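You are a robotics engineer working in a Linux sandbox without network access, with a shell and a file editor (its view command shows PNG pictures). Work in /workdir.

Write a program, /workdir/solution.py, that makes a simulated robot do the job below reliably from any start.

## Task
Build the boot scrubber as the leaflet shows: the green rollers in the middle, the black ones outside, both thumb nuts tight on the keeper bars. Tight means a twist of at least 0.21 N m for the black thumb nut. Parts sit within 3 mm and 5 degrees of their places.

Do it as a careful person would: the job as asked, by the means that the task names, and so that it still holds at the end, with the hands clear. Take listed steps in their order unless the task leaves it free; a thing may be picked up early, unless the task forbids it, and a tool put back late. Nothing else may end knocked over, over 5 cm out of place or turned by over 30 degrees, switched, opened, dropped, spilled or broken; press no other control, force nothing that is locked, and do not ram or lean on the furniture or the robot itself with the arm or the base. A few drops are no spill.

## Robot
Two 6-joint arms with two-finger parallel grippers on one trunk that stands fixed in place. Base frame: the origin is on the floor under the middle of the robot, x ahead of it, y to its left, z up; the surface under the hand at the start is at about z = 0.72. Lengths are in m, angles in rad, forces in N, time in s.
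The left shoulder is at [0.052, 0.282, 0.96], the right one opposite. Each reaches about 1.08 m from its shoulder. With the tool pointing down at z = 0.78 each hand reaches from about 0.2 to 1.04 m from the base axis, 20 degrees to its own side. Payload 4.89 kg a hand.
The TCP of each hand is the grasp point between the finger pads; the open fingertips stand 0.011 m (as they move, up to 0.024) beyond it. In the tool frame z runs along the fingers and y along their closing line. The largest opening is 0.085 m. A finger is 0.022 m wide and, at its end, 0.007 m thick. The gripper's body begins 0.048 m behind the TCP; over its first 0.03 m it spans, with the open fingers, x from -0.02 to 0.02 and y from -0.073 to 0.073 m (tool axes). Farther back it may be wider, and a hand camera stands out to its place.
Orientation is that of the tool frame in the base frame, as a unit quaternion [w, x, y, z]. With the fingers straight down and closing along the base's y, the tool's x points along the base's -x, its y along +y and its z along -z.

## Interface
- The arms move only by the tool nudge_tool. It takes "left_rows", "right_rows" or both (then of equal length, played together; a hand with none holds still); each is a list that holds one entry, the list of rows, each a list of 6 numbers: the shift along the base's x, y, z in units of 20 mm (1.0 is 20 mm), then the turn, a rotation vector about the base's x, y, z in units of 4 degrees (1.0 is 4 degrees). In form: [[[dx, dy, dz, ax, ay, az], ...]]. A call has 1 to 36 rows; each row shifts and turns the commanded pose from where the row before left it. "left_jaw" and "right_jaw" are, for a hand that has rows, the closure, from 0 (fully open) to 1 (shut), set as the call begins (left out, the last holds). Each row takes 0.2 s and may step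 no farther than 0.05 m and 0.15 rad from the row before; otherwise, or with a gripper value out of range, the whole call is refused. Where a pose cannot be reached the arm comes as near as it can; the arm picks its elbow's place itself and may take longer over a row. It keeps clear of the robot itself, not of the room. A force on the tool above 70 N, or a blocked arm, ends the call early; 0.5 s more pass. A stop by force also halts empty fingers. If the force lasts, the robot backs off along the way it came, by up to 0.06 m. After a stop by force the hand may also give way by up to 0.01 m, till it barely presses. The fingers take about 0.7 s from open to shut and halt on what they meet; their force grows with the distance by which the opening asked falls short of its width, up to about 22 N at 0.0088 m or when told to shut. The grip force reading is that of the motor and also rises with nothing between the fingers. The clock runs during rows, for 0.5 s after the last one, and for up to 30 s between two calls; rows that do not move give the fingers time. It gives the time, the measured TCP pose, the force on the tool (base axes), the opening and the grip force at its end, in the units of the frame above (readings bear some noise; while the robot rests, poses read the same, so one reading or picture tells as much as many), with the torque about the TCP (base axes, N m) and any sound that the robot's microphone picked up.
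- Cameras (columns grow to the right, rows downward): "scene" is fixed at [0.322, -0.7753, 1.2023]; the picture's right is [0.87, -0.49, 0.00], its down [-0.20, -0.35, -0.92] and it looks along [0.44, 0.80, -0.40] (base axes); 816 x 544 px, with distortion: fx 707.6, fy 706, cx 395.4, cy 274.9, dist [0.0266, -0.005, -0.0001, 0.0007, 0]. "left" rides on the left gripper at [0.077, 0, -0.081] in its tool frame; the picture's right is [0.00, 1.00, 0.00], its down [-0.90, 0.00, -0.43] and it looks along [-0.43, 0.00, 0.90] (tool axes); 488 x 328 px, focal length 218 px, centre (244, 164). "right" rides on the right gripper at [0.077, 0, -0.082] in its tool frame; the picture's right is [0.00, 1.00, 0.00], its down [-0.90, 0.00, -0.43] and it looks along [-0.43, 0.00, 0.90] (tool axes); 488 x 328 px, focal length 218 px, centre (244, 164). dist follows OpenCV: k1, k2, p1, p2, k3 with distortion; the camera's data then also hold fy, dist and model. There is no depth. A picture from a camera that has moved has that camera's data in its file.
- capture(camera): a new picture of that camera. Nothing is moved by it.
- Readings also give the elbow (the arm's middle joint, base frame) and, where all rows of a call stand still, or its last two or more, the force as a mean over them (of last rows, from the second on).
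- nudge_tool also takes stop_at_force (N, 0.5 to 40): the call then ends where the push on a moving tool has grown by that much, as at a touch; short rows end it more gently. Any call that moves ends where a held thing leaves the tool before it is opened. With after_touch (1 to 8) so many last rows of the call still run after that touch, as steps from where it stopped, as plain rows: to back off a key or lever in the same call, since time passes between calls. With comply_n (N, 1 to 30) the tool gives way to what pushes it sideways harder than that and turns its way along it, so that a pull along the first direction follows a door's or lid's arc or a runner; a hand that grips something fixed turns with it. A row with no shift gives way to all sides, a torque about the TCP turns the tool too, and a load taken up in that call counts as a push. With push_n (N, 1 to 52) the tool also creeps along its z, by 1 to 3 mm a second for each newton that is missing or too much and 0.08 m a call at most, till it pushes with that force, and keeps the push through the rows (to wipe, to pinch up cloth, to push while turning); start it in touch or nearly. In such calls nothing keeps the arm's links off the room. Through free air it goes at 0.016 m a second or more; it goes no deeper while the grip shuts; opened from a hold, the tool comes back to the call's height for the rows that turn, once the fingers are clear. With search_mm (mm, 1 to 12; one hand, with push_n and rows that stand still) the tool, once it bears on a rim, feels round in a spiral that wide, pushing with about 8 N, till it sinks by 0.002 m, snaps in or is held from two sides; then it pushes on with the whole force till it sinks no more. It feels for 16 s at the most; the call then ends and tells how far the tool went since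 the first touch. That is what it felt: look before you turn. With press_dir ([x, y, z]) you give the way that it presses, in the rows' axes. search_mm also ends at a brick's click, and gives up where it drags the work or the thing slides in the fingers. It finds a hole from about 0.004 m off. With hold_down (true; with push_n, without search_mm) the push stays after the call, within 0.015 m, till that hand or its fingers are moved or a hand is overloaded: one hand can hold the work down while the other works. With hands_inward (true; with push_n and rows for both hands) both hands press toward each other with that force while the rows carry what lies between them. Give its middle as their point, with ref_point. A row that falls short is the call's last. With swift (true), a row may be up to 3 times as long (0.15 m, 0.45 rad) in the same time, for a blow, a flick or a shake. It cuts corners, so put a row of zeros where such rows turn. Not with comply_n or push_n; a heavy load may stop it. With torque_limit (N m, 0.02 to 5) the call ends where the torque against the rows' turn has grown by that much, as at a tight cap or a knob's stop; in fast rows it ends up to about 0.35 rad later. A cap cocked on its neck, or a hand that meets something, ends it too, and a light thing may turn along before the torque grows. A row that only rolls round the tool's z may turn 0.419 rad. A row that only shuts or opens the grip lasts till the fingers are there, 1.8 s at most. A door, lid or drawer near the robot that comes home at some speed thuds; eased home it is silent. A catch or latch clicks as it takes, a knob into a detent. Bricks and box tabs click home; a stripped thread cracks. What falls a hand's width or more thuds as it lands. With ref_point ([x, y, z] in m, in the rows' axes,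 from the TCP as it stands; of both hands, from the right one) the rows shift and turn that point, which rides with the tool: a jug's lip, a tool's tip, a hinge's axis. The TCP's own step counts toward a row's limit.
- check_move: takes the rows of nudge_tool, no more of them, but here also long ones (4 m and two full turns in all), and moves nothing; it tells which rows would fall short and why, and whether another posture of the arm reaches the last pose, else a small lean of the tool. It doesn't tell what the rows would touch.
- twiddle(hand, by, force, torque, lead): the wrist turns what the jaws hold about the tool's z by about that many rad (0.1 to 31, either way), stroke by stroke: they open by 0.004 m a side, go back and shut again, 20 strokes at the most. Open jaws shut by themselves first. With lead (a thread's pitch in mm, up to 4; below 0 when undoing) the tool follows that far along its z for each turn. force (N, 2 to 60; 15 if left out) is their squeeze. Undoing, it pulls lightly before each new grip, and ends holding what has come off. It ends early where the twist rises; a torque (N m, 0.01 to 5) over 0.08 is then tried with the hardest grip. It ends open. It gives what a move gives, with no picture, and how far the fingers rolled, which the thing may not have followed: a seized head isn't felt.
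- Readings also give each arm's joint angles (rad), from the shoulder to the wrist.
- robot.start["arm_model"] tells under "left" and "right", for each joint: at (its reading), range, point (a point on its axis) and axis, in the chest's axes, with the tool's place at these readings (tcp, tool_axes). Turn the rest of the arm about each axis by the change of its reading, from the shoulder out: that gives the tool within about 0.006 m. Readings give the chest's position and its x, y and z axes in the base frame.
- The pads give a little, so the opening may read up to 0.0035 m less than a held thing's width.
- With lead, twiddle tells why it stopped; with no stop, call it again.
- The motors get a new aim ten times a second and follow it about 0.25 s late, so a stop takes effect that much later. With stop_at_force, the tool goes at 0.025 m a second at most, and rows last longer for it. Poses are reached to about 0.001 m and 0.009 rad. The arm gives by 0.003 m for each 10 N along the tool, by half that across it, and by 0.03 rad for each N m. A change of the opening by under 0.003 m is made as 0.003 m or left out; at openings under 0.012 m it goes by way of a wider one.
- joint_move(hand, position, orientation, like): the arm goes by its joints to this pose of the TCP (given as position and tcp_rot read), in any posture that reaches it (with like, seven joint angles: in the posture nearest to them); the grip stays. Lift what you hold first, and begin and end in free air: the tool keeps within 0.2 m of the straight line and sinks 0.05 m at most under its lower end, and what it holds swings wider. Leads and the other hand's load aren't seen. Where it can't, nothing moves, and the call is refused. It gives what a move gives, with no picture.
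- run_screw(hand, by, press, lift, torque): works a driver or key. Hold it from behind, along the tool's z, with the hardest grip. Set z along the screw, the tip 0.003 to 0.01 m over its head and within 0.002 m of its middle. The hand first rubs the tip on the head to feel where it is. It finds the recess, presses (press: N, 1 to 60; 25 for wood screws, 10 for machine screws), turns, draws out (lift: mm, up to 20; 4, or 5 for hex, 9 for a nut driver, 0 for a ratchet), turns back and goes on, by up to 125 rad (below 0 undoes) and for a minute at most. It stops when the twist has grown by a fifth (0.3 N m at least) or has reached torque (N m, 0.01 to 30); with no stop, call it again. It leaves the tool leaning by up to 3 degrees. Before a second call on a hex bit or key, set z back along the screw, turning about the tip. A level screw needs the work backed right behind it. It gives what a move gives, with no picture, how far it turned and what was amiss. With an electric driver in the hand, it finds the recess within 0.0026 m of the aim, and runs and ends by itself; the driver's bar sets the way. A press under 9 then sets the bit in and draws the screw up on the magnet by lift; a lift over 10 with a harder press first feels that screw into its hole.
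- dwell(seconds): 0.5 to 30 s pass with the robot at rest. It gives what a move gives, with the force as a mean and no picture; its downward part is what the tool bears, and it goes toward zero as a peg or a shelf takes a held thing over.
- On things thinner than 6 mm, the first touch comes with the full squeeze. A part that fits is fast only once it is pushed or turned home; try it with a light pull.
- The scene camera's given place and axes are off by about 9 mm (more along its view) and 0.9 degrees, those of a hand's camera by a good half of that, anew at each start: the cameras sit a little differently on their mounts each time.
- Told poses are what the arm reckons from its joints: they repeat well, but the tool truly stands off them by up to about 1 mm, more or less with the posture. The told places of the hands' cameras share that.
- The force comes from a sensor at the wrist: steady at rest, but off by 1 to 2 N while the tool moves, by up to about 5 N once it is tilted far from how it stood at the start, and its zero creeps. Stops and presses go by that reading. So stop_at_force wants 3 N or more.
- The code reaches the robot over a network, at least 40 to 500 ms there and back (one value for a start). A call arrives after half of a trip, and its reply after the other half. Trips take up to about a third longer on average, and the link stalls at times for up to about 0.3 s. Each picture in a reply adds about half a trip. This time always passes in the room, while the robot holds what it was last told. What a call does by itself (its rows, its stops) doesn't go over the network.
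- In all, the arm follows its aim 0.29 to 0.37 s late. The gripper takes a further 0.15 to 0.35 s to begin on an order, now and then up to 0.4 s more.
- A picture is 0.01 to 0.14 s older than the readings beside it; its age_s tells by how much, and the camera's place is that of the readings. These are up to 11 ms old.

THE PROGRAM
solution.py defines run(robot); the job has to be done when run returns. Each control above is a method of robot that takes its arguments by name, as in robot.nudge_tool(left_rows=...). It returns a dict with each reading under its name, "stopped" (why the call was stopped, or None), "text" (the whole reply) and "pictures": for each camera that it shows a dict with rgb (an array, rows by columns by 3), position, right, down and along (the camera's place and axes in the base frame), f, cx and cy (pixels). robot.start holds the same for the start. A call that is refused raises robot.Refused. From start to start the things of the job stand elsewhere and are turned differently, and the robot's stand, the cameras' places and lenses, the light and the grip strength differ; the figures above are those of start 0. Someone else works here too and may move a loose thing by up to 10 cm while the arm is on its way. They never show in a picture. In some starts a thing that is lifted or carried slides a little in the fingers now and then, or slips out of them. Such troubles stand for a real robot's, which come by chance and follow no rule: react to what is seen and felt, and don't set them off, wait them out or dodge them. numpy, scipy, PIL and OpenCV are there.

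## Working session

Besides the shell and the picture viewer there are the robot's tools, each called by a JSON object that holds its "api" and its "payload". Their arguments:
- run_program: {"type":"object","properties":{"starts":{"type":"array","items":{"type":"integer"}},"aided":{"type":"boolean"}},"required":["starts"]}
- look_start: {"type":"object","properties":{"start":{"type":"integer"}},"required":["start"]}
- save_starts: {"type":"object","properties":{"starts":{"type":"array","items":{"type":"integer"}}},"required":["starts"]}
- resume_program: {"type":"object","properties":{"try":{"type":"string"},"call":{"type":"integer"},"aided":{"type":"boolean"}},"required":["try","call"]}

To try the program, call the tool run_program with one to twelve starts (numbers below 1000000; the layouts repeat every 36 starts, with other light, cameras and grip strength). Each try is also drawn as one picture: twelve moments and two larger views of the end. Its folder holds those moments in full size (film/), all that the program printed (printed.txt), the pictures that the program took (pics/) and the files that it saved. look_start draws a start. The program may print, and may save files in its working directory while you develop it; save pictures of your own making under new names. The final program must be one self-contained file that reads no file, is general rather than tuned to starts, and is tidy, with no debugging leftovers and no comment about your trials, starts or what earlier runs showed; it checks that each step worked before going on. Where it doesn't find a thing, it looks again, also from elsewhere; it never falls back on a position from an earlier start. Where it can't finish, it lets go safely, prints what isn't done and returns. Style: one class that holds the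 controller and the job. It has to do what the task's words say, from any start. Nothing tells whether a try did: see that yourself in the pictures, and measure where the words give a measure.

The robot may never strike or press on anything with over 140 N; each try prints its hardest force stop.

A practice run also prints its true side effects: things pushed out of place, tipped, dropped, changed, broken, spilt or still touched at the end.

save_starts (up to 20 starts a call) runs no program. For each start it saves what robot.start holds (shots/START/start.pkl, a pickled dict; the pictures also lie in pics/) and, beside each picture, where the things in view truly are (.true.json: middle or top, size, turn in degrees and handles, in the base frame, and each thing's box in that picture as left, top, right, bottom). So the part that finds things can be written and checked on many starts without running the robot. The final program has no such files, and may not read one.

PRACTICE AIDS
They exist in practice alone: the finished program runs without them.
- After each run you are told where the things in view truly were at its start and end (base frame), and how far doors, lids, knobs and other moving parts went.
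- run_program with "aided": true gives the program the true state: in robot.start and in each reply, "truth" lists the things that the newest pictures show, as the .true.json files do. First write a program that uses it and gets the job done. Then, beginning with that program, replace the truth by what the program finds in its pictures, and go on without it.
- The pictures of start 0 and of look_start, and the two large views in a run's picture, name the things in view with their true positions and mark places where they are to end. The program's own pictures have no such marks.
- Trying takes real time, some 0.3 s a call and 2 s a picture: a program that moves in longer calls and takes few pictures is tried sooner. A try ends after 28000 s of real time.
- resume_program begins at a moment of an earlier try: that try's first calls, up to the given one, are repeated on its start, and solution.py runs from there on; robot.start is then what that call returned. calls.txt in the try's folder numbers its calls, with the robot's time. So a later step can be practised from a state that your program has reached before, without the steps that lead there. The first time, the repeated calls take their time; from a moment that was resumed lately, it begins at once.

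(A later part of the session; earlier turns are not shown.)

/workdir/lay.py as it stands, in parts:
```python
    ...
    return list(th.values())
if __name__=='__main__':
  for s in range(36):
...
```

View /workdir/view/hands.png

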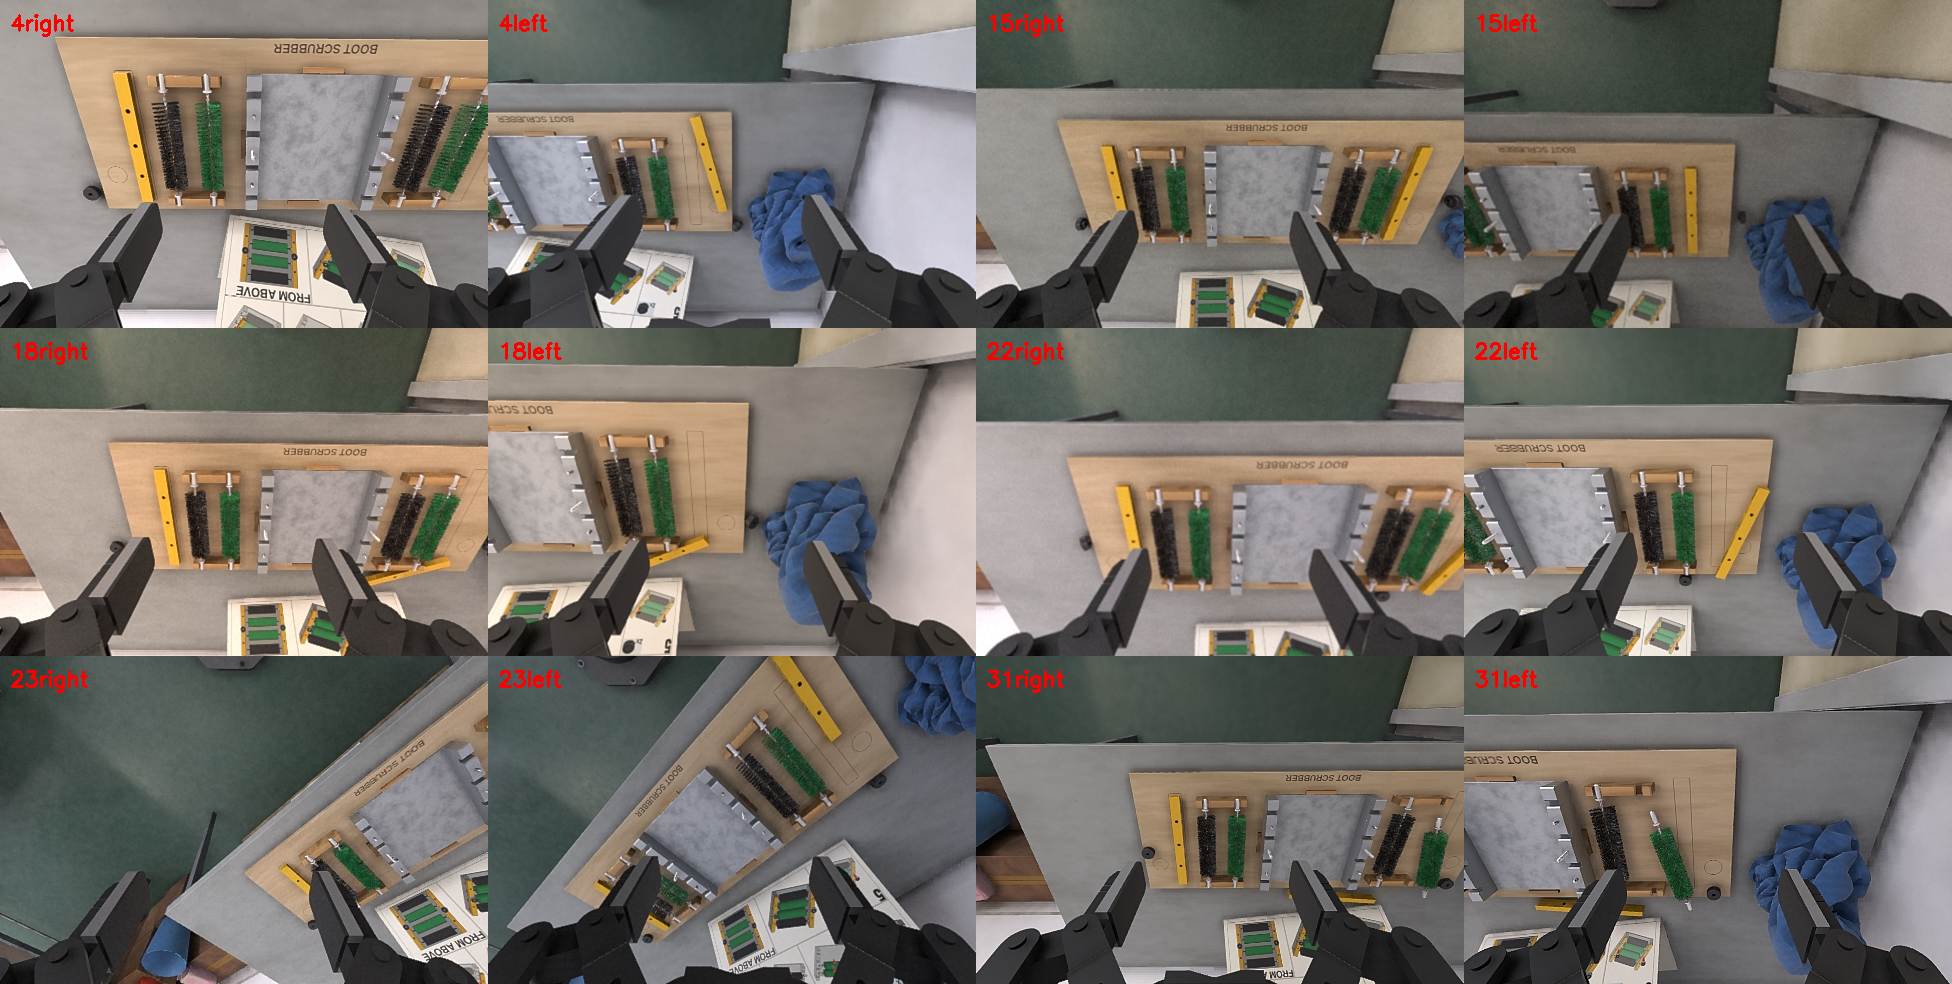

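```bash
cd /workdir; cat > solution.py <<'EOF'
import numpy as np, os, time, pickle, sys
from scipy.spatial.transform import Rotation as Rot
def rot(q): return Rot.from_quat([q[1],q[2],q[3],q[0]]).as_matrix()
DOWN=np.diag([-1.,1,-1])
def ori(yaw=0,pitch=0):
    return Rot.from_euler('z',yaw,degrees=True).as_matrix()@Rot.from_euler('y',pitch,degrees=True).as_matrix()@DOWN
def run(robot):
    print(os.getcwd(), os.listdir('.'), os.path.exists('/workdir/lay.py'), sys.version, os.cpu_count())
    print([a for a in dir(robot) if not a.startswith('_')])
    st={'r':robot.start}
    def move(h,p,R,jaw=None):
        r=st['r']; p0=np.array(r[h+'_position']); R0=rot(r[h+'_tcp_rot'])
        d=np.array(p)-p0; w=Rot.from_matrix(R@R0.T).as_rotvec()
        n=int(max(1,np.ceil(np.linalg.norm(d)/0.04),np.ceil(np.linalg.norm(w)/0.12)))
        rows=[list(map(float,np.r_[d/n/0.02,np.degrees(w)/n/4]))]*n
        kw={h+'_rows':[rows]}
        if jaw is not None: kw[h+'_jaw']=jaw
        t=time.time()
        r=st['r']=robot.nudge_tool(**kw)
        print('move',n,round(time.time()-t,2),r['time_s'],np.round(np.array(r[h+'_position'])-p,4),np.round(Rot.from_matrix(R@rot(r[h+'_tcp_rot']).T).as_rotvec(),4),r['stopped'],list(r['pictures']))
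        return r
    def cap(h):
        t=time.time(); r=robot.capture(camera=h); print('cap',round(time.time()-t,2),list(r.keys()))
        return r
    r=move('right',[0.773,-0.06,0.92],ori(0))
    print(r['text']); print(r.keys())
    r=cap('right'); print(r['text'])
    move('right',[0.773,-0.16,0.83],ori(0)); cap('right')
    move('right',[0.74,-0.16,0.83],ori(90)); cap('right')
    move('right',[0.773,-0.14,0.83],ori(-90)); cap('right')
    move('right',[0.773,-0.226,0.81],ori(0)); cap('right')
    move('right',[0.72,-0.226,0.80],ori(0)); cap('right')
    move('right',[0.773,-0.35,0.79],ori(0)); cap('right')
    move('right',[0.856,-0.397,0.78],ori(0)); cap('right')
    for j in (0.3,0.6,0.8,1.0):
        r=move('right',[0.856,-0.397,0.85],ori(0),j); r=robot.dwell(seconds=1); print(j,r['right_gripper_width'],r['right_gripper_force']); cap('right')
    cap('scene')
EOF
```

```text
(no output)
```

{"api": "run_program", "payload": {"starts": [0], "aided": true}}

```text
start 0: the program ran to its end; ended at 33 s after 29 calls; force stops 0; side effects: none; picture: runs/003_start0/film.png
truly, at the start (base frame, m): black brush roller middle [0.773, 0.106, 0.754], turned 0.0 degrees; green brush roller middle [0.773, 0.168, 0.754], turned 0.0 degrees; green brush roller middle [0.773, -0.226, 0.754], turned 0.0 degrees; black brush roller middle [0.773, -0.288, 0.754], turned 0.0 degrees; yellow keeper bar middle [0.682, 0.239, 0.738], turned 103.0 degrees; yellow keeper bar middle [0.773, -0.35, 0.738], turned -90.0 degrees; black thumb nut middle [0.867, 0.309, 0.74], turned 6.0 degrees; black thumb nut middle [0.856, -0.397, 0.74], turned 46.0 degrees; boot scrubber frame middle [0.773, -0.06, 0.763], turned -90.0 degrees; boot scrubber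 kit board middle [0.763, -0.06, 0.739], turned -90.0 degrees; blue work t-shirt middle [0.855, 0.452, 0.774], its own corners (two of the hem, then the upper outer ends) [[0.894, 0.531, 0.722], [0.853, 0.487, 0.721], [0.801, 0.536, 0.746], [0.837, 0.53, 0.721]], the middle of its top edge [0.847, 0.436, 0.813], 10% lying open
truly, at the end (base frame, m): black brush roller middle [0.773, 0.106, 0.754], turned 0.0 degrees; green brush roller middle [0.773, 0.168, 0.754], turned 0.0 degrees; green brush roller middle [0.773, -0.226, 0.754], turned 0.0 degrees; black brush roller middle [0.773, -0.288, 0.754], turned 0.0 degrees; yellow keeper bar middle [0.682, 0.239, 0.738], turned 103.0 degrees; yellow keeper bar middle [0.773, -0.35, 0.738], turned -90.0 degrees; black thumb nut middle [0.867, 0.309, 0.74], turned 6.0 degrees; black thumb nut middle [0.856, -0.397, 0.74], turned 46.0 degrees; boot scrubber frame middle [0.773, -0.06, 0.763], turned -90.0 degrees; boot scrubber kit board middle [0.763, -0.06, 0.739], turned -90.0 degrees; boot scrubber leaflet middle [1.1, -0.115, 0.853], turned -91.0 degrees; blue work t-shirt middle [0.855, 0.452, 0.774], its own corners (two of the hem, then the upper outer ends) [[0.894, 0.531, 0.722], [0.853, 0.487, 0.721], [0.801, 0.536, 0.746], [0.837, 0.53, 0.721]], the middle of its top edge [0.847, 0.436, 0.813], 10% lying open
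right_joint angles: [0.3, 0.808, 0.0, 0.997, 1.803, 1.573, 0.302]
right_elbow: [0.3513, -0.3221, 1.254]
right joints allow a turn about the tool's z of: [2.618, -3.316]
chest position: [0.0001, 0.0001, 0.9599]
chest axes: [[1.0, 0.0001, -0.0001], [-0.0001, 1.0, -0.0001], [0.0001, 0.0001, 1.0]]
dict_keys(['stopped', 'text', 'time_s', 'left_position', 'left_tcp_rot', 'left_contact_force', 'left_ft_torque', 'left_gripper_width', 'left_gripper_force', 'left_joint angles', 'left_elbow', 'right_position', 'right_tcp_rot', 'right_contact_force', 'right_ft_torque', 'right_gripper_width', 'right_gripper_force', 'right_joint angles', 'right_elbow', "right joints allow a turn about the tool's z of", 'chest position', 'chest axes', 'truth', 'pictures'])
cap 0.41 ['stopped', 'text', 'taken', 'truth', 'pictures']
taken
move 4 0.46 4.3 [-0.0001 -0.0002  0.    ] [-0.002  0.     0.   ] None []
cap 0.34 ['stopped', 'text', 'taken', 'truth', 'pictures']
move 14 0.97 8.2 [-0.0003 -0.0008 -0.0002] [-0.0028  0.     -0.0028] None []
cap 0.71 ['stopped', 'text', 'taken', 'truth', 'pictures']
move 27 1.03 12.4 [-0.0158 -0.0083  0.    ] [ 0.0015 -0.0046  1.4607] None []
cap 0.48 ['stopped', 'text', 'taken', 'truth', 'pictures']
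move 26 0.42 13.7 [-0.0157  0.0776  0.0201] [ 0.0061 -0.0061  3.0336] None []
cap 0.63 ['stopped', 'text', 'taken', 'truth', 'pictures']
move 26 0.43 15.1 [0.0362 0.0783 0.03  ] [-6.1000e-03  3.0000e-03  3.0255e+00] None []
cap 0.34 ['stopped', 'text', 'taken', 'truth', 'pictures']
move 26 0.39 16.4 [-0.0167  0.2024  0.04  ] [-6.1000e-03  3.0000e-03  3.0255e+00] None []
cap 0.35 ['stopped', 'text', 'taken', 'truth', 'pictures']
move 26 0.41 17.7 [-0.0993  0.2505  0.0492] [3.0000e-03 1.5100e-02 3.0235e+00] None []
cap 0.34 ['stopped', 'text', 'taken', 'truth', 'pictures']
move 26 0.57 19.8 [-0.0993  0.2504 -0.0206] [3.0000e-03 1.5100e-02 3.0235e+00] None []
0.3 0.0592 0.0
cap 0.39 ['stopped', 'text', 'taken', 'truth', 'pictures']
move 26 0.64 23.6 [-0.0993  0.2504 -0.0206] [3.0000e-03 1.5100e-02 3.0235e+00] None []
0.6 0.034 0.1
cap 0.63 ['stopped', 'text', 'taken', 'truth', 'pictures']
move 26 0.57 27.3 [-0.0992  0.2504 -0.0206] [3.0000e-03 1.5100e-02 3.0235e+00] None []
0.8 0.0172 0.0
cap 0.36 ['stopped', 'text', 'taken', 'truth', 'pictures']
move 26 0.63 31.0 [-0.0993  0.2505 -0.0206] [3.0000e-03 1.5100e-02 3.0235e+00] None []
1.0 0.0 16.8
cap 0.36 ['stopped', 'text', 'taken', 'truth', 'pictures']
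cap 0.82 ['stopped', 'text', 'taken', 'truth', 'pictures']
```

```bash
cd /workdir; ls runs/003_start0 runs/003_start0/*/ | head -60; head -30 runs/003_start0/printed.txt; cat runs/003_start0/calls.txt | cut -c1-250 | head -20
```

```text
runs/003_start0:
calls.txt
film
film.png
pics
printed.txt
solution.py

runs/003_start0/film/:
00_0s.png
01_8s.png
02_8s.png
03_14s.png
04_20s.png
05_20s.png
06_25s.png
07_25s.png
08_31s.png
09_33s.png
10_33s.png
11_33s.png

runs/003_start0/pics/:
000_left.json
000_left.png
000_right.json
000_right.png
000_scene.json
000_scene.png
002_right.json
002_right.png
004_right.json
004_right.png
007_right.json
007_right.png
009_right.json
009_right.png
012_right.json
012_right.png
014_right.json
014_right.png
016_right.json
016_right.png
018_right.json
018_right.png
022_right.json
022_right.png
026_right.json
026_right.png
029_right.json
029_right.png
033_right.json
033_right.png
034_scene.json
034_scene.png
/workdir/runs/003_start0 ['.link', 'solution.py', 'printed.txt', 'pics'] True 3.13.15 (main, Aug  5 2026, 12:25:43) [GCC 15.3.0] 2
['Refused', 'start']
move 8 0.67 2.4 [0.0002 0.0011 0.0004] [ 0.002 -0.002  0.   ] None []
time_s: 2.4
left_position: [0.5987, 0.2531, 1.0823]
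left_tcp_rot: [0.0, 0.0, 1.0, 0.0]
left_contact_force: [0.5, -0.7, 0.0]
left_ft_torque: [0.1, 0.07, -0.01]
left_gripper_width: 0.0852
left_gripper_force: 0.1
left_joint angles: [0.061, 0.141, 0.0, 1.574, 1.716, 1.571, 0.061]
left_elbow: [0.1189, 0.409, 1.3809]
right_position: [0.7732, -0.0589, 0.9204]
right_tcp_rot: [-0.001, 0.0, 1.0, -0.001]
right_contact_force: [0.1, -0.8, 0.1]
right_ft_torque: [0.13, 0.0, -0.01]
right_gripper_width: 0.0852
right_gripper_force: 0.0
right_joint angles: [0.3, 0.808, 0.0, 0.997, 1.803, 1.573, 0.302]
right_elbow: [0.3513, -0.3221, 1.254]
right joints allow a turn about the tool's z of: [2.618, -3.316]
chest position: [0.0001, 0.0001, 0.9599]
chest axes: [[1.0, 0.0001, -0.0001], [-0.0001, 1.0, -0.0001], [0.0001, 0.0001, 1.0]]
dict_keys(['stopped', 'text', 'time_s', 'left_position', 'left_tcp_rot', 'left_contact_force', 'left_ft_torque', 'left_gripper_width', 'left_gripper_force', 'left_joint angles', 'left_elbow', 'right_position', 'right_tcp_rot', 'right_contact_force', 'right_ft_torque', 'right_gripper_width', 'right_gripper_force', 'right_joint angles', 'right_elbow', "right joints allow a turn about the tool's z of", 'chest position', 'chest axes', 'truth', 'pictures'])
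cap 0.41 ['stopped', 'text', 'taken', 'truth', 'pictures']
taken
move 4 0.46 4.3 [-0.0001 -0.0002  0.    ] [-0.002  0.     0.   ] None []
cap 0.34 ['stopped', 'text', 'taken', 'truth', 'pictures']
move 14 0.97 8.2 [-0.0003 -0.0008 -0.0002] [-0.0028  0.     -0.0028] None []
cap 0.71 ['stopped', 'text', 'taken', 'truth', 'pictures']
1 2.4 s nudge_tool
2 2.6 s capture
3 4.3 s nudge_tool
4 4.5 s capture
5 8.2 s nudge_tool
6 8.4 s capture
7 12.4 s nudge_tool
8 12.6 s capture
9 13.7 s nudge_tool
10 13.9 s capture
11 15.1 s nudge_tool
12 15.2 s capture
13 16.4 s nudge_tool
14 16.6 s capture
15 17.7 s nudge_tool
16 17.9 s capture
17 19.8 s nudge_tool
18 21.5 s dwell
19 21.7 s capture
20 23.6 s nudge_tool
```

```bash
cd /workdir; cat > mont.py <<'EOF'
import cv2,sys,glob,numpy as np,os
def mont(files,out,cols=2,scale=2):
    ims=[]
    for f in files:
        im=cv2.imread(f) if isinstance(f,str) else f
        im=cv2.resize(im,None,fx=scale,fy=scale,interpolation=cv2.INTER_CUBIC if scale>1 else cv2.INTER_AREA)
        if isinstance(f,str): cv2.putText(im,os.path.basename(f)[:-4],(5,18),0,.55,(0,0,255),2)
        ims.append(im)
    H=max(i.shape[0] for i in ims);W=max(i.shape[1] for i in ims)
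    ims=[cv2.copyMakeBorder(i,0,H-i.shape[0],0,W-i.shape[1],0) for i in ims]
    while len(ims)%cols: ims.append(np.zeros_like(ims[0]))
    cv2.imwrite(out,np.vstack([np.hstack(ims[i:i+cols]) for i in range(0,len(ims),cols)]))
if __name__=='__main__':
    mont(sys.argv[4:],sys.argv[1],int(sys.argv[2]),float(sys.argv[3]))
EOF
P=runs/003_start0/pics; python3 mont.py view/a.png 2 2 $P/002_right.png $P/004_right.png $P/007_right.png $P/029_right.png
```

```text
(no output)
```

View /workdir/view/a.png

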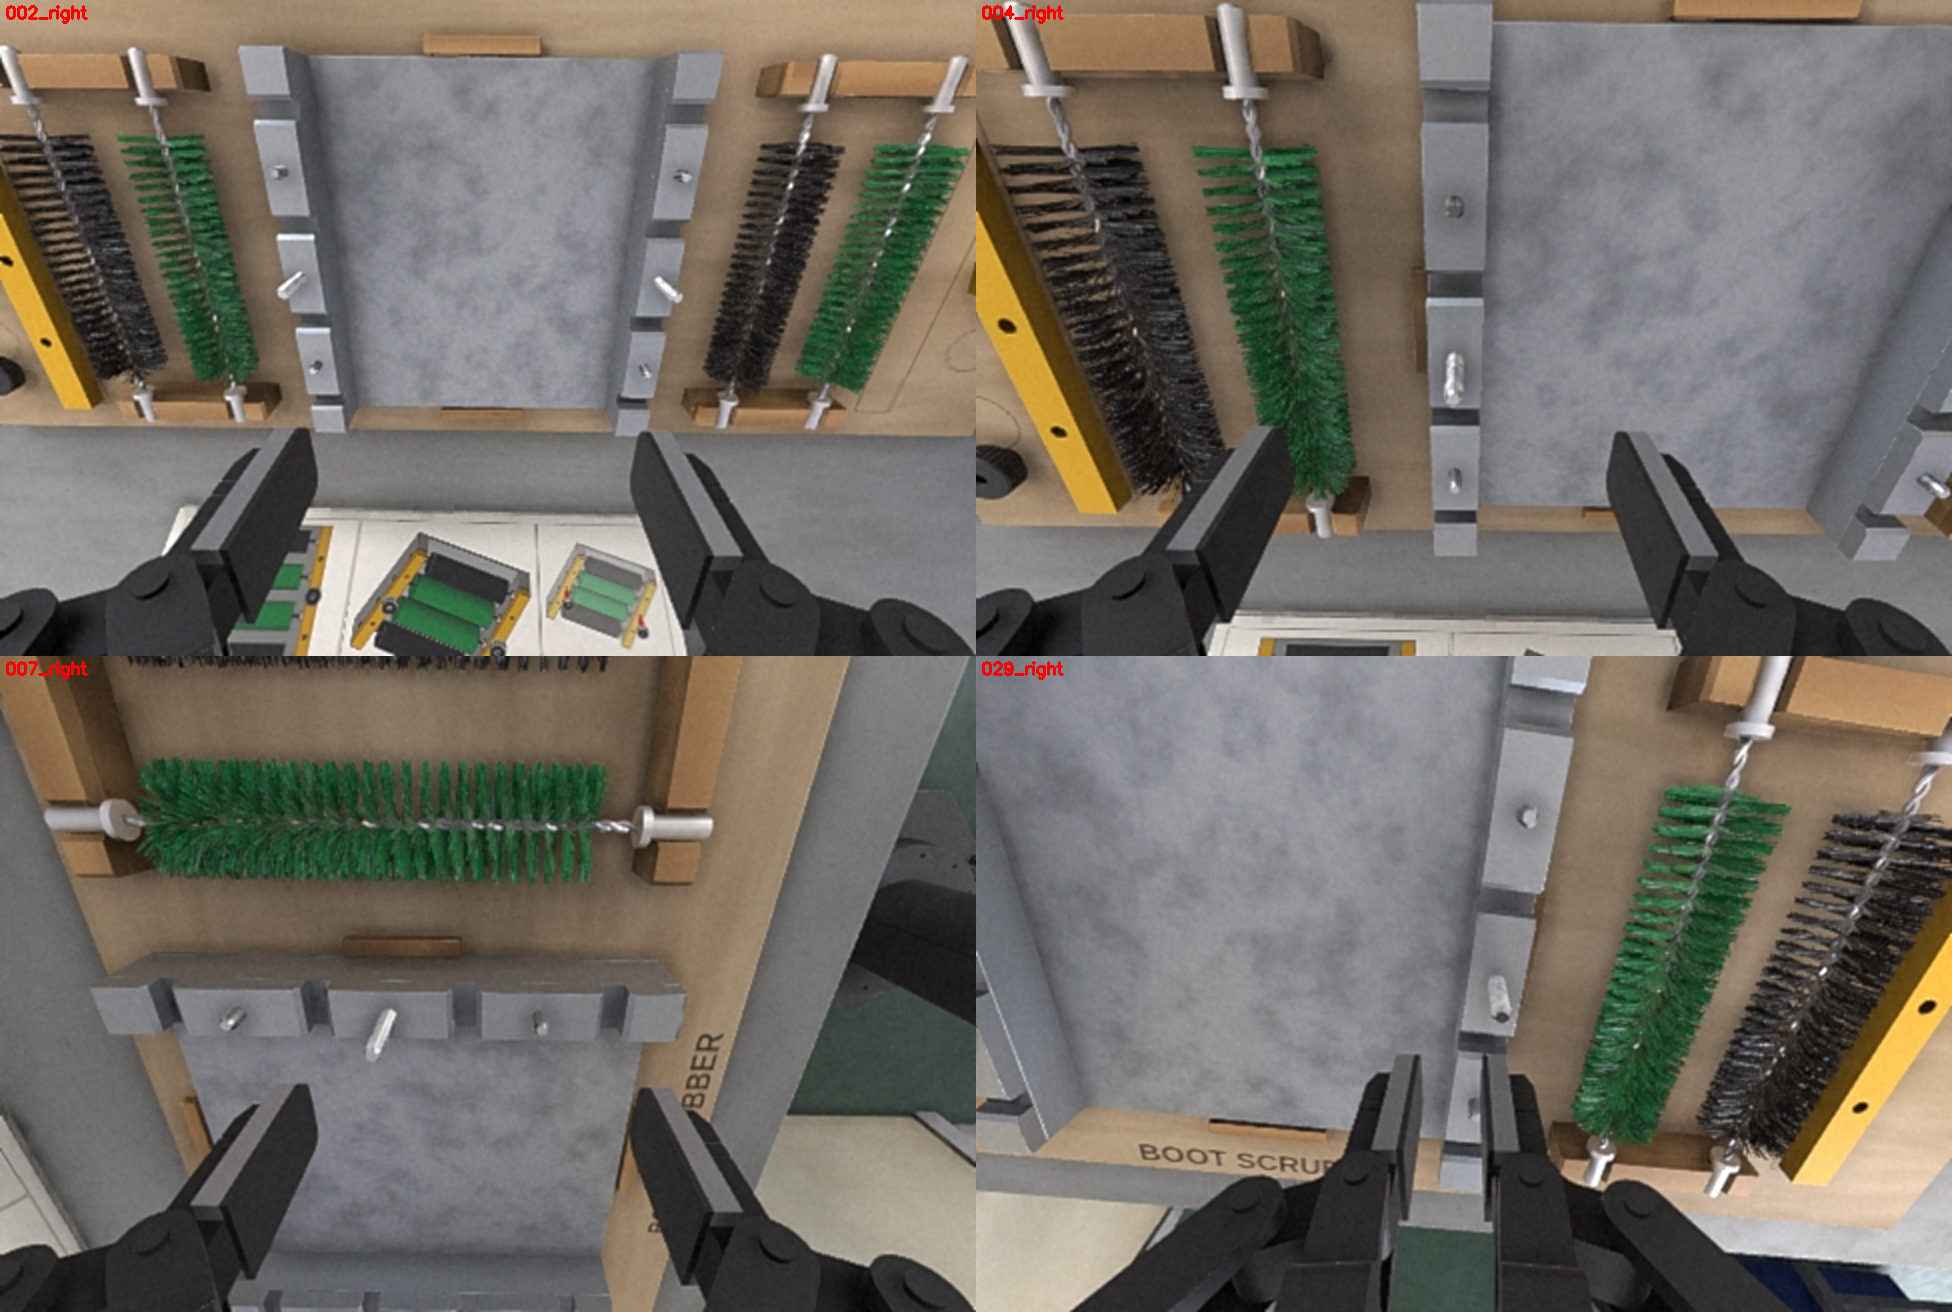

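```bash
cd /workdir; cat > dev.py <<'EOF'
import numpy as np, os, time, pickle, sys
from scipy.spatial.transform import Rotation as Rot
np.set_printoptions(precision=4,suppress=True,linewidth=160)
def rot(q): return Rot.from_quat([q[1],q[2],q[3],q[0]]).as_matrix()
DOWN=np.diag([-1.,1,-1])
def ori(yaw=0,pitch=0,roll=0):
    return Rot.from_euler('ZYX',[yaw,pitch,roll],degrees=True).as_matrix()@DOWN
def yaw_of(R):
    M=R@DOWN
    return np.degrees(np.arctan2(-M[0,1],M[1,1]))
class D:
    def __init__(s,robot):
        s.robot=robot; s.r=robot.start; s.shots=[]
    def pose(s,h): return np.array(s.r[h+'_position']),rot(s.r[h+'_tcp_rot'])
    def rows(s,h,p,R,step=0.04,astep=0.12):
        p0,R0=s.pose(h)
        y0,y1=yaw_of(R0),yaw_of(R)
        Rz=lambda a:Rot.from_euler('z',a,degrees=True).as_matrix()
        T0,T1=Rz(-y0)@R0,Rz(-y1)@R
        w=Rot.from_matrix(T1@T0.T).as_rotvec()
        d=np.array(p)-p0
        n=int(max(1,np.ceil(np.linalg.norm(d)/step),np.ceil((np.linalg.norm(w)+abs(np.radians(y1-y0)))/astep)))
        Rs=[Rz(y0+(y1-y0)*k/n)@Rot.from_rotvec(w*k/n).as_matrix()@T0 for k in range(n+1)]
        return [list(map(float,np.r_[d/n/0.02,np.degrees(Rot.from_matrix(Rs[k+1]@Rs[k].T).as_rotvec())/4])) for k in range(n)]
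    def raw(s,h,rows,jaw=None,tag='',**kw):
        kw[h+'_rows']=[[list(map(float,r)) for r in rows]]
        if jaw is not None: kw[h+'_jaw']=jaw
        s.r=s.robot.nudge_tool(**kw)
        if tag: s.show(h,tag)
        return s.r
    def show(s,h,tag=''):
        r=s.r
        extra=[l for l in r['text'].split('\n') if not l.startswith(('left','right','chest','time_s'))]
        print(tag,'t',r['time_s'],r[h+'_position'],'yaw %.1f'%yaw_of(rot(r[h+'_tcp_rot'])),'F',r[h+'_contact_force'],'T',r[h+'_ft_torque'],'w',r[h+'_gripper_width'],r[h+'_gripper_force'],r['stopped'],extra)
    def move(s,h,p,R,jaw=None,step=0.04,astep=0.12,tag='',**kw):
        rows=s.rows(h,p,R,step,astep)
        for i in range(0,len(rows),36):
            s.raw(h,rows[i:i+36],jaw,**kw)
        if tag: s.show(h,tag)
        return s.r
    def cap(s,h):
        r=s.robot.capture(camera=h); p=r['pictures'][h]
        s.shots.append(dict(hand=h,pic=p,r={k:v for k,v in s.r.items() if k not in('pictures',)},truth=r.get('truth')))
        return r
    def truth(s,h='scene'):
        r=s.robot.capture(camera=h); t=r['truth']
        return t['things'] if isinstance(t,dict) and 'things' in t else t
    def dwell(s,t,h=None,tag=''):
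        s.r=s.robot.dwell(seconds=t)
        if h: s.show(h,tag or 'dwell')
    def save(s): pickle.dump(s.shots,open('shots.pkl','wb'))
def jaw(w): return float(np.clip(1-w/0.0852,0,1))
EOF
cat > solution.py <<'EOF'
import sys; sys.path.insert(0,'/workdir')
from dev import *
def run(robot):
    d=D(robot); h='right'
    print(str(robot.start['truth'])[:300])
    d.move(h,[0.773,-0.06,0.92],ori(0),tag='m'); d.dwell(0.5,h); d.dwell(1,h)
    d.raw(h,[[0]*6],tag='zero'); d.raw(h,[[0]*6],tag='zero'); d.raw(h,[[0.025,0,0,0,0,0]],tag='x+.5'); d.raw(h,[[0.025,0,0,0,0,0]],tag='x+.5');d.raw(h,[[0,0.01,0,0,0,0]],tag='y+.2');d.raw(h,[[0,0.01,0,0,0,0]],tag='y+.2')
    print(robot.check_move(right_rows=[[[0,0,0,0,0,10]]])['text'])
    r=robot.check_move(right_rows=[[[25,0,-5,0,0,0]]]); print(r)
    r=robot.check_move(right_rows=[[[0,0,0,0,0,-44]]]); print(r)
    for p,o in [([0.773,-0.06,0.92],ori(0)),([0.80,-0.06,0.86],ori(0)),([0.773,-0.06,0.88],ori(90)),([0.773,-0.14,0.83],ori(90)),([0.773,0.04,0.83],ori(90)),([0.773,-0.06,0.88],ori(0,15)),
        ([0.80,-0.16,0.83],ori(0)),([0.74,-0.16,0.82],ori(0)),([0.773,-0.06,0.88],ori(-90)),([0.773,-0.18,0.83],ori(-90)),([0.773,-0.24,0.83],ori(-90)),([0.773,-0.36,0.80],ori(-90)),([0.773,-0.35,0.80],ori(0)),([0.856,-0.397,0.77],ori(0)),([0.856,-0.397,0.80],ori(0,15)),([0.70,-0.226,0.80],ori(0))]:
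        d.move(h,p,o); d.dwell(0.5,h); d.cap(h)
    for j in (0.3,0.5,0.6,0.7,0.8,0.9):
        d.move(h,[0.70,-0.226,0.85],ori(0),j); d.dwell(1,h,str(j)); d.cap(h)
    d.save()
EOF
```

```text
(no output)
```

{"api": "run_program", "payload": {"starts": [0], "aided": true}}

```text
start 0: the program ran to its end; ended at 93 s after 78 calls; force stops 0; side effects: none; picture: runs/004_start0/film.png
truly, at the start (base frame, m): black brush roller middle [0.773, 0.106, 0.754], turned 0.0 degrees; green brush roller middle [0.773, 0.168, 0.754], turned 0.0 degrees; green brush roller middle [0.773, -0.226, 0.754], turned 0.0 degrees; black brush roller middle [0.773, -0.288, 0.754], turned 0.0 degrees; yellow keeper bar middle [0.682, 0.239, 0.738], turned 103.0 degrees; yellow keeper bar middle [0.773, -0.35, 0.738], turned -90.0 degrees; black thumb nut middle [0.867, 0.309, 0.74], turned 6.0 degrees; black thumb nut middle [0.856, -0.397, 0.74], turned 46.0 degrees; boot scrubber frame middle [0.773, -0.06, 0.763], turned -90.0 degrees; boot scrubber kit board middle [0.763, -0.06, 0.739], turned -90.0 degrees; blue work t-shirt middle [0.855, 0.452, 0.774], its own corners (two of the hem, then the upper outer ends) [[0.894, 0.531, 0.722], [0.853, 0.487, 0.721], [0.801, 0.536, 0.746], [0.837, 0.53, 0.721]], the middle of its top edge [0.847, 0.436, 0.813], 10% lying open
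truly, at the end (base frame, m): black brush roller middle [0.773, 0.106, 0.754], turned 0.0 degrees; green brush roller middle [0.773, 0.168, 0.754], turned 0.0 degrees; green brush roller middle [0.773, -0.226, 0.754], turned 0.0 degrees; black brush roller middle [0.773, -0.288, 0.754], turned 0.0 degrees; yellow keeper bar middle [0.682, 0.239, 0.738], turned 103.0 degrees; yellow keeper bar middle [0.773, -0.35, 0.738], turned -90.0 degrees; black thumb nut middle [0.867, 0.309, 0.74], turned 6.0 degrees; black thumb nut middle [0.856, -0.397, 0.74], turned 46.0 degrees; boot scrubber frame middle [0.773, -0.06, 0.763], turned -90.0 degrees; boot scrubber kit board middle [0.763, -0.06, 0.739], turned -90.0 degrees; boot scrubber leaflet middle [1.1, -0.115, 0.853], turned -91.0 degrees; blue work t-shirt middle [0.855, 0.452, 0.774], its own corners (two of the hem, then the upper outer ends) [[0.894, 0.531, 0.722], [0.853, 0.487, 0.721], [0.801, 0.536, 0.746], [0.837, 0.53, 0.721]], the middle of its top edge [0.847, 0.436, 0.813], 10% lying open
.801, 0.536, 0.746], [0.837, 0.53, 0.721]], 'lies_open': 0.1, 'neck': [0.847, 0.436, 0.813]}], 'pictures': {}}
dwell t 14.6 [0.7733, -0.059, 0.9206] yaw -0.1 F [-0.1, -0.8, 0.2] T [0.12, -0.01, 0.01] w 0.0852 0.0 None []
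dwell t 17.3 [0.7999, -0.0604, 0.8592] yaw 0.5 F [-0.3, -0.5, 1.0] T [0.07, -0.04, 0.02] w 0.0852 0.1 None []
dwell t 22.4 [0.7737, -0.0609, 0.8803] yaw 89.7 F [0.8, 0.3, 0.0] T [-0.04, 0.12, 0.0] w 0.0852 0.1 None []
dwell t 25.4 [0.7732, -0.1395, 0.8304] yaw 90.2 F [-0.2, -0.4, 0.9] T [0.07, -0.02, 0.0] w 0.0852 0.0 None []
dwell t 28.8 [0.7725, 0.0395, 0.8297] yaw 90.2 F [-0.2, -0.4, -1.0] T [0.05, -0.03, 0.0] w 0.0852 0.0 None []
dwell t 34.3 [0.7732, -0.059, 0.8793] yaw -0.1 F [-0.1, -0.3, -1.1] T [0.03, 0.03, 0.01] w 0.0852 0.1 None []
dwell t 38.3 [0.8, -0.1597, 0.8301] yaw -0.0 F [0.0, 0.1, 0.1] T [-0.01, 0.01, -0.01] w 0.0852 0.0 None []
dwell t 41.0 [0.7398, -0.1598, 0.8198] yaw -0.0 F [-0.3, 0.4, 0.7] T [-0.05, -0.03, 0.0] w 0.0852 0.1 None []
dwell t 47.2 [0.7729, -0.0614, 0.8805] yaw -89.9 F [0.2, -0.2, -0.6] T [0.02, 0.03, 0.0] w 0.0852 0.0 None []
dwell t 50.3 [0.773, -0.1797, 0.8295] yaw -90.2 F [0.0, 0.7, 0.3] T [-0.08, 0.0, 0.01] w 0.0852 0.0 None []
dwell t 53.3 [0.7729, -0.2398, 0.8302] yaw -90.2 F [0.1, 0.6, 0.1] T [-0.07, 0.03, 0.0] w 0.0852 0.1 None []
dwell t 56.4 [0.7731, -0.3601, 0.7996] yaw -90.2 F [0.2, 0.3, -0.4] T [-0.03, 0.02, 0.0] w 0.0852 0.1 None []
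dwell t 61.5 [0.7731, -0.3498, 0.7995] yaw 0.2 F [0.6, -0.1, 0.3] T [0.03, 0.07, 0.01] w 0.0852 0.1 None []
dwell t 64.4 [0.8558, -0.3974, 0.7705] yaw 0.2 F [0.0, 0.0, 0.0] T [-0.01, 0.0, 0.0] w 0.0852 0.1 None []
dwell t 67.3 [0.8561, -0.3968, 0.7998] yaw -0.1 F [0.7, -1.3, -0.9] T [0.17, 0.13, -0.03] w 0.0852 0.1 None []
dwell t 70.8 [0.7002, -0.2262, 0.7996] yaw -0.2 F [0.4, 0.0, 0.2] T [0.01, 0.06, -0.01] w 0.0852 0.1 None []
0.3 t 74.0 [0.7001, -0.2262, 0.8499] yaw 0.3 F [0.3, -0.5, -0.5] T [0.08, 0.04, -0.01] w 0.0592 0.1 None []
0.5 t 77.7 [0.7001, -0.2261, 0.8499] yaw -0.2 F [0.2, -0.4, -0.6] T [0.07, 0.01, -0.01] w 0.0424 0.0 None []
0.6 t 81.4 [0.7001, -0.2261, 0.8499] yaw 0.1 F [0.3, -1.1, -1.1] T [0.17, 0.03, 0.0] w 0.0344 0.2 None []
0.7 t 85.2 [0.7002, -0.2261, 0.8499] yaw 0.1 F [0.3, -0.5, -1.0] T [0.08, 0.04, 0.0] w 0.0252 0.0 None []
0.8 t 88.8 [0.699, -0.2253, 0.8508] yaw 0.1 F [-0.4, -0.3, -1.0] T [0.05, -0.06, -0.01] w 0.0172 0.1 None []
0.9 t 92.5 [0.7003, -0.2259, 0.85] yaw -0.5 F [0.4, -0.4, -0.1] T [0.07, 0.05, 0.0] w 0.0084 0.1 None []
```

```bash
cd /workdir; head -32 runs/004_start0/printed.txt | cut -c1-420; P=runs/004_start0/pics; ls $P | grep right.png | tr '\n' ' '; python3 - <<'EOF'
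from dev import *
S=pickle.load(open('runs/004_start0/shots.pkl','rb'))
for s in S:
    p=s['pic']; C=np.array([p['right'],p['down'],p['along']]).T
    R=rot(s['r']['right_tcp_rot']); t=np.array(s['r']['right_position'])
    print(R.T@(p['position']-t)*1000, np.degrees(Rot.from_matrix(R.T@C).as_euler('xyz')), p['age_s'])
EOF
```

```text
[{'name': 'black brush roller', 'centre': [0.773, 0.106, 0.754], 'size': [0.22, 0.037, 0.037], 'yaw': 0.0, 'tilt': 0, 'foot_top_z': [0.735, 0.772]}, {'name': 'green brush roller', 'centre': [0.773, 0.168, 0.754], 'size': [0.22, 0.037, 0.037], 'yaw': 0.0, 'tilt': 0, 'foot_top_z': [0.735, 0.772]}, {'n
m t 2.4 [0.7732, -0.0589, 0.9204] yaw 0.0 F [0.1, -0.8, 0.1] T [0.13, 0.0, -0.01] w 0.0852 0.0 None []
dwell t 3.6 [0.773, -0.0594, 0.9206] yaw -0.1 F [-0.4, -0.9, 0.2] T [0.14, -0.06, 0.0] w 0.0852 0.0 None []
dwell t 5.2 [0.773, -0.0594, 0.9206] yaw -0.1 F [-0.6, -0.9, 0.3] T [0.14, -0.09, 0.0] w 0.0852 0.1 None []
zero t 6.4 [0.773, -0.0594, 0.9206] yaw -0.1 F [-0.2, -0.8, 0.3] T [0.12, -0.04, 0.0] w 0.0852 0.1 None []
zero t 7.5 [0.773, -0.0594, 0.9206] yaw -0.1 F [-0.1, -0.6, 0.0] T [0.1, -0.02, 0.0] w 0.0852 0.0 None []
x+.5 t 8.5 [0.773, -0.0594, 0.9206] yaw -0.1 F [0.4, -0.6, 0.2] T [0.08, 0.05, 0.0] w 0.0852 0.0 None []
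x+.5 t 9.6 [0.7742, -0.0593, 0.9202] yaw -0.1 F [-0.4, -0.8, 0.6] T [0.12, -0.06, 0.01] w 0.0852 0.1 None []
y+.2 t 10.7 [0.7741, -0.0595, 0.9204] yaw -0.1 F [-0.5, -0.6, 0.7] T [0.09, -0.07, 0.0] w 0.0852 0.0 None []
y+.2 t 11.8 [0.7741, -0.0595, 0.9203] yaw -0.1 F [-0.6, -1.0, 0.8] T [0.15, -0.08, 0.0] w 0.0852 0.0 None []
every row is in reach
{'stopped': None, 'text': 'right hand would fall short: row 1 (row 1: joint 3 at its end (1 is at the shoulder); short by 0.388 m and 0.0 rad; no clear posture reaches the last pose from here)', 'right hand would fall short': 'row 1 (row 1: joint 3 at its end (1 is at the shoulder); short by 0.388 m and 0.0 rad; no clear posture reaches the last pose from here)', 'truth': [{'name': 'black brush roller', 'centre': [0.
{'stopped': None, 'text': 'right hand would fall short: row 1 (row 1: joint 6 at its end (1 is at the shoulder); short by 0.002 m and 0.297 rad; another posture of the arm reaches the last pose)', 'right hand would fall short': 'row 1 (row 1: joint 6 at its end (1 is at the shoulder); short by 0.002 m and 0.297 rad; another posture of the arm reaches the last pose)', 'truth': [{'name': 'black brush roller', 'centre':
dwell t 14.6 [0.7733, -0.059, 0.9206] yaw -0.1 F [-0.1, -0.8, 0.2] T [0.12, -0.01, 0.01] w 0.0852 0.0 None []
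dwell t 17.3 [0.7999, -0.0604, 0.8592] yaw 0.5 F [-0.3, -0.5, 1.0] T [0.07, -0.04, 0.02] w 0.0852 0.1 None []
dwell t 22.4 [0.7737, -0.0609, 0.8803] yaw 89.7 F [0.8, 0.3, 0.0] T [-0.04, 0.12, 0.0] w 0.0852 0.1 None []
dwell t 25.4 [0.7732, -0.1395, 0.8304] yaw 90.2 F [-0.2, -0.4, 0.9] T [0.07, -0.02, 0.0] w 0.0852 0.0 None []
dwell t 28.8 [0.7725, 0.0395, 0.8297] yaw 90.2 F [-0.2, -0.4, -1.0] T [0.05, -0.03, 0.0] w 0.0852 0.0 None []
dwell t 34.3 [0.7732, -0.059, 0.8793] yaw -0.1 F [-0.1, -0.3, -1.1] T [0.03, 0.03, 0.01] w 0.0852 0.1 None []
dwell t 38.3 [0.8, -0.1597, 0.8301] yaw -0.0 F [0.0, 0.1, 0.1] T [-0.01, 0.01, -0.01] w 0.0852 0.0 None []
dwell t 41.0 [0.7398, -0.1598, 0.8198] yaw -0.0 F [-0.3, 0.4, 0.7] T [-0.05, -0.03, 0.0] w 0.0852 0.1 None []
dwell t 47.2 [0.7729, -0.0614, 0.8805] yaw -89.9 F [0.2, -0.2, -0.6] T [0.02, 0.03, 0.0] w 0.0852 0.0 None []
dwell t 50.3 [0.773, -0.1797, 0.8295] yaw -90.2 F [0.0, 0.7, 0.3] T [-0.08, 0.0, 0.01] w 0.0852 0.0 None []
dwell t 53.3 [0.7729, -0.2398, 0.8302] yaw -90.2 F [0.1, 0.6, 0.1] T [-0.07, 0.03, 0.0] w 0.0852 0.1 None []
dwell t 56.4 [0.7731, -0.3601, 0.7996] yaw -90.2 F [0.2, 0.3, -0.4] T [-0.03, 0.02, 0.0] w 0.0852 0.1 None []
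dwell t 61.5 [0.7731, -0.3498, 0.7995] yaw 0.2 F [0.6, -0.1, 0.3] T [0.03, 0.07, 0.01] w 0.0852 0.1 None []
dwell t 64.4 [0.8558, -0.3974, 0.7705] yaw 0.2 F [0.0, 0.0, 0.0] T [-0.01, 0.0, 0.0] w 0.0852 0.1 None []
dwell t 67.3 [0.8561, -0.3968, 0.7998] yaw -0.1 F [0.7, -1.3, -0.9] T [0.17, 0.13, -0.03] w 0.0852 0.1 None []
dwell t 70.8 [0.7002, -0.2262, 0.7996] yaw -0.2 F [0.4, 0.0, 0.2] T [0.01, 0.06, -0.01] w 0.0852 0.1 None []
0.3 t 74.0 [0.7001, -0.2262, 0.8499] yaw 0.3 F [0.3, -0.5, -0.5] T [0.08, 0.04, -0.01] w 0.0592 0.1 None []
0.5 t 77.7 [0.7001, -0.2261, 0.8499] yaw -0.2 F [0.2, -0.4, -0.6] T [0.07, 0.01, -0.01] w 0.0424 0.0 None []
0.6 t 81.4 [0.7001, -0.2261, 0.8499] yaw 0.1 F [0.3, -1.1, -1.1] T [0.17, 0.03, 0.0] w 0.0344 0.2 None []
000_right.png 017_right.png 021_right.png 025_right.png 028_right.png 032_right.png 036_right.png 040_right.png 043_right.png 047_right.png 050_right.png 054_right.png 057_right.png 061_right.png 064_right.png 068_right.png 071_right.png 075_right.png 079_right.png 082_right.png 086_right.png 090_right.png 093_right.png [ 77.502   0.945 -80.1  ] [-25.4811  -0.063   89.9659] 0.049
[ 77.6526   1.3206 -80.2448] [-25.5249  -0.0931  90.0221] 0.026
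[ 75.8926   0.7571 -80.1089] [-25.4948   0.026   90.0311] 0.038
[ 75.7842   1.0015 -80.0086] [-25.4616  -0.0147  89.9935] 0.035
[ 75.5986   0.6139 -80.3   ] [-25.3966   0.0096  90.0309] 0.029
[ 77.4656   0.9677 -80.11  ] [-25.447    0.0075  89.9731] 0.02
[ 77.621    1.3    -80.0672] [-25.4807  -0.0519  90.0386] 0.049
[ 77.8608   1.2217 -80.3402] [-25.4881  -0.0536  90.0451] 0.033
[ 77.975   -0.5896 -80.0207] [-25.5267  -0.0577  90.0277] 0.034
[ 78.1115  -0.9344 -80.2885] [-25.4673  -0.0235  90.0126] 0.034
[ 77.9118  -0.7336 -80.0891] [-25.4673  -0.0412  90.0287] 0.038
[ 78.0122  -0.7343 -80.3889] [-25.4623  -0.0344  90.0179] 0.049
[ 77.6968   1.1926 -80.2952] [-25.4991  -0.1148  90.0598] 0.04
[ 77.9775   1.0126 -79.9126] [-25.5107  -0.0341  90.0921] 0.048
[ 77.1587   1.1889 -80.0991] [-25.422   -0.0077  90.0731] 0.051
[ 77.8055   1.0676 -80.3055] [-25.4618  -0.0063  90.047 ] 0.041
[ 77.7748   1.2874 -80.1082] [-25.4649  -0.0175  90.1184] 0.045
[ 77.7063   1.2684 -80.2063] [-25.4349  -0.0009  90.0457] 0.031
[ 77.6584   1.3764 -80.2403] [-25.4368  -0.0159  90.018 ] 0.038
[ 77.7584   1.3766 -80.2401] [-25.4368  -0.0159  90.018 ] 0.021
[ 77.6969   1.3748 -80.1092] [-25.5129  -0.1532  90.0219] 0.041
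[ 77.4327   1.0787 -79.966 ] [-25.4169  -0.0513  90.0347] 0.05
```

```bash
cd /workdir; P=runs/004_start0/pics; python3 mont.py view/a.png 2 2 $P/028_right.png $P/047_right.png $P/054_right.png $P/057_right.png $P/064_right.png $P/071_right.png
```

```text
(no output)
```

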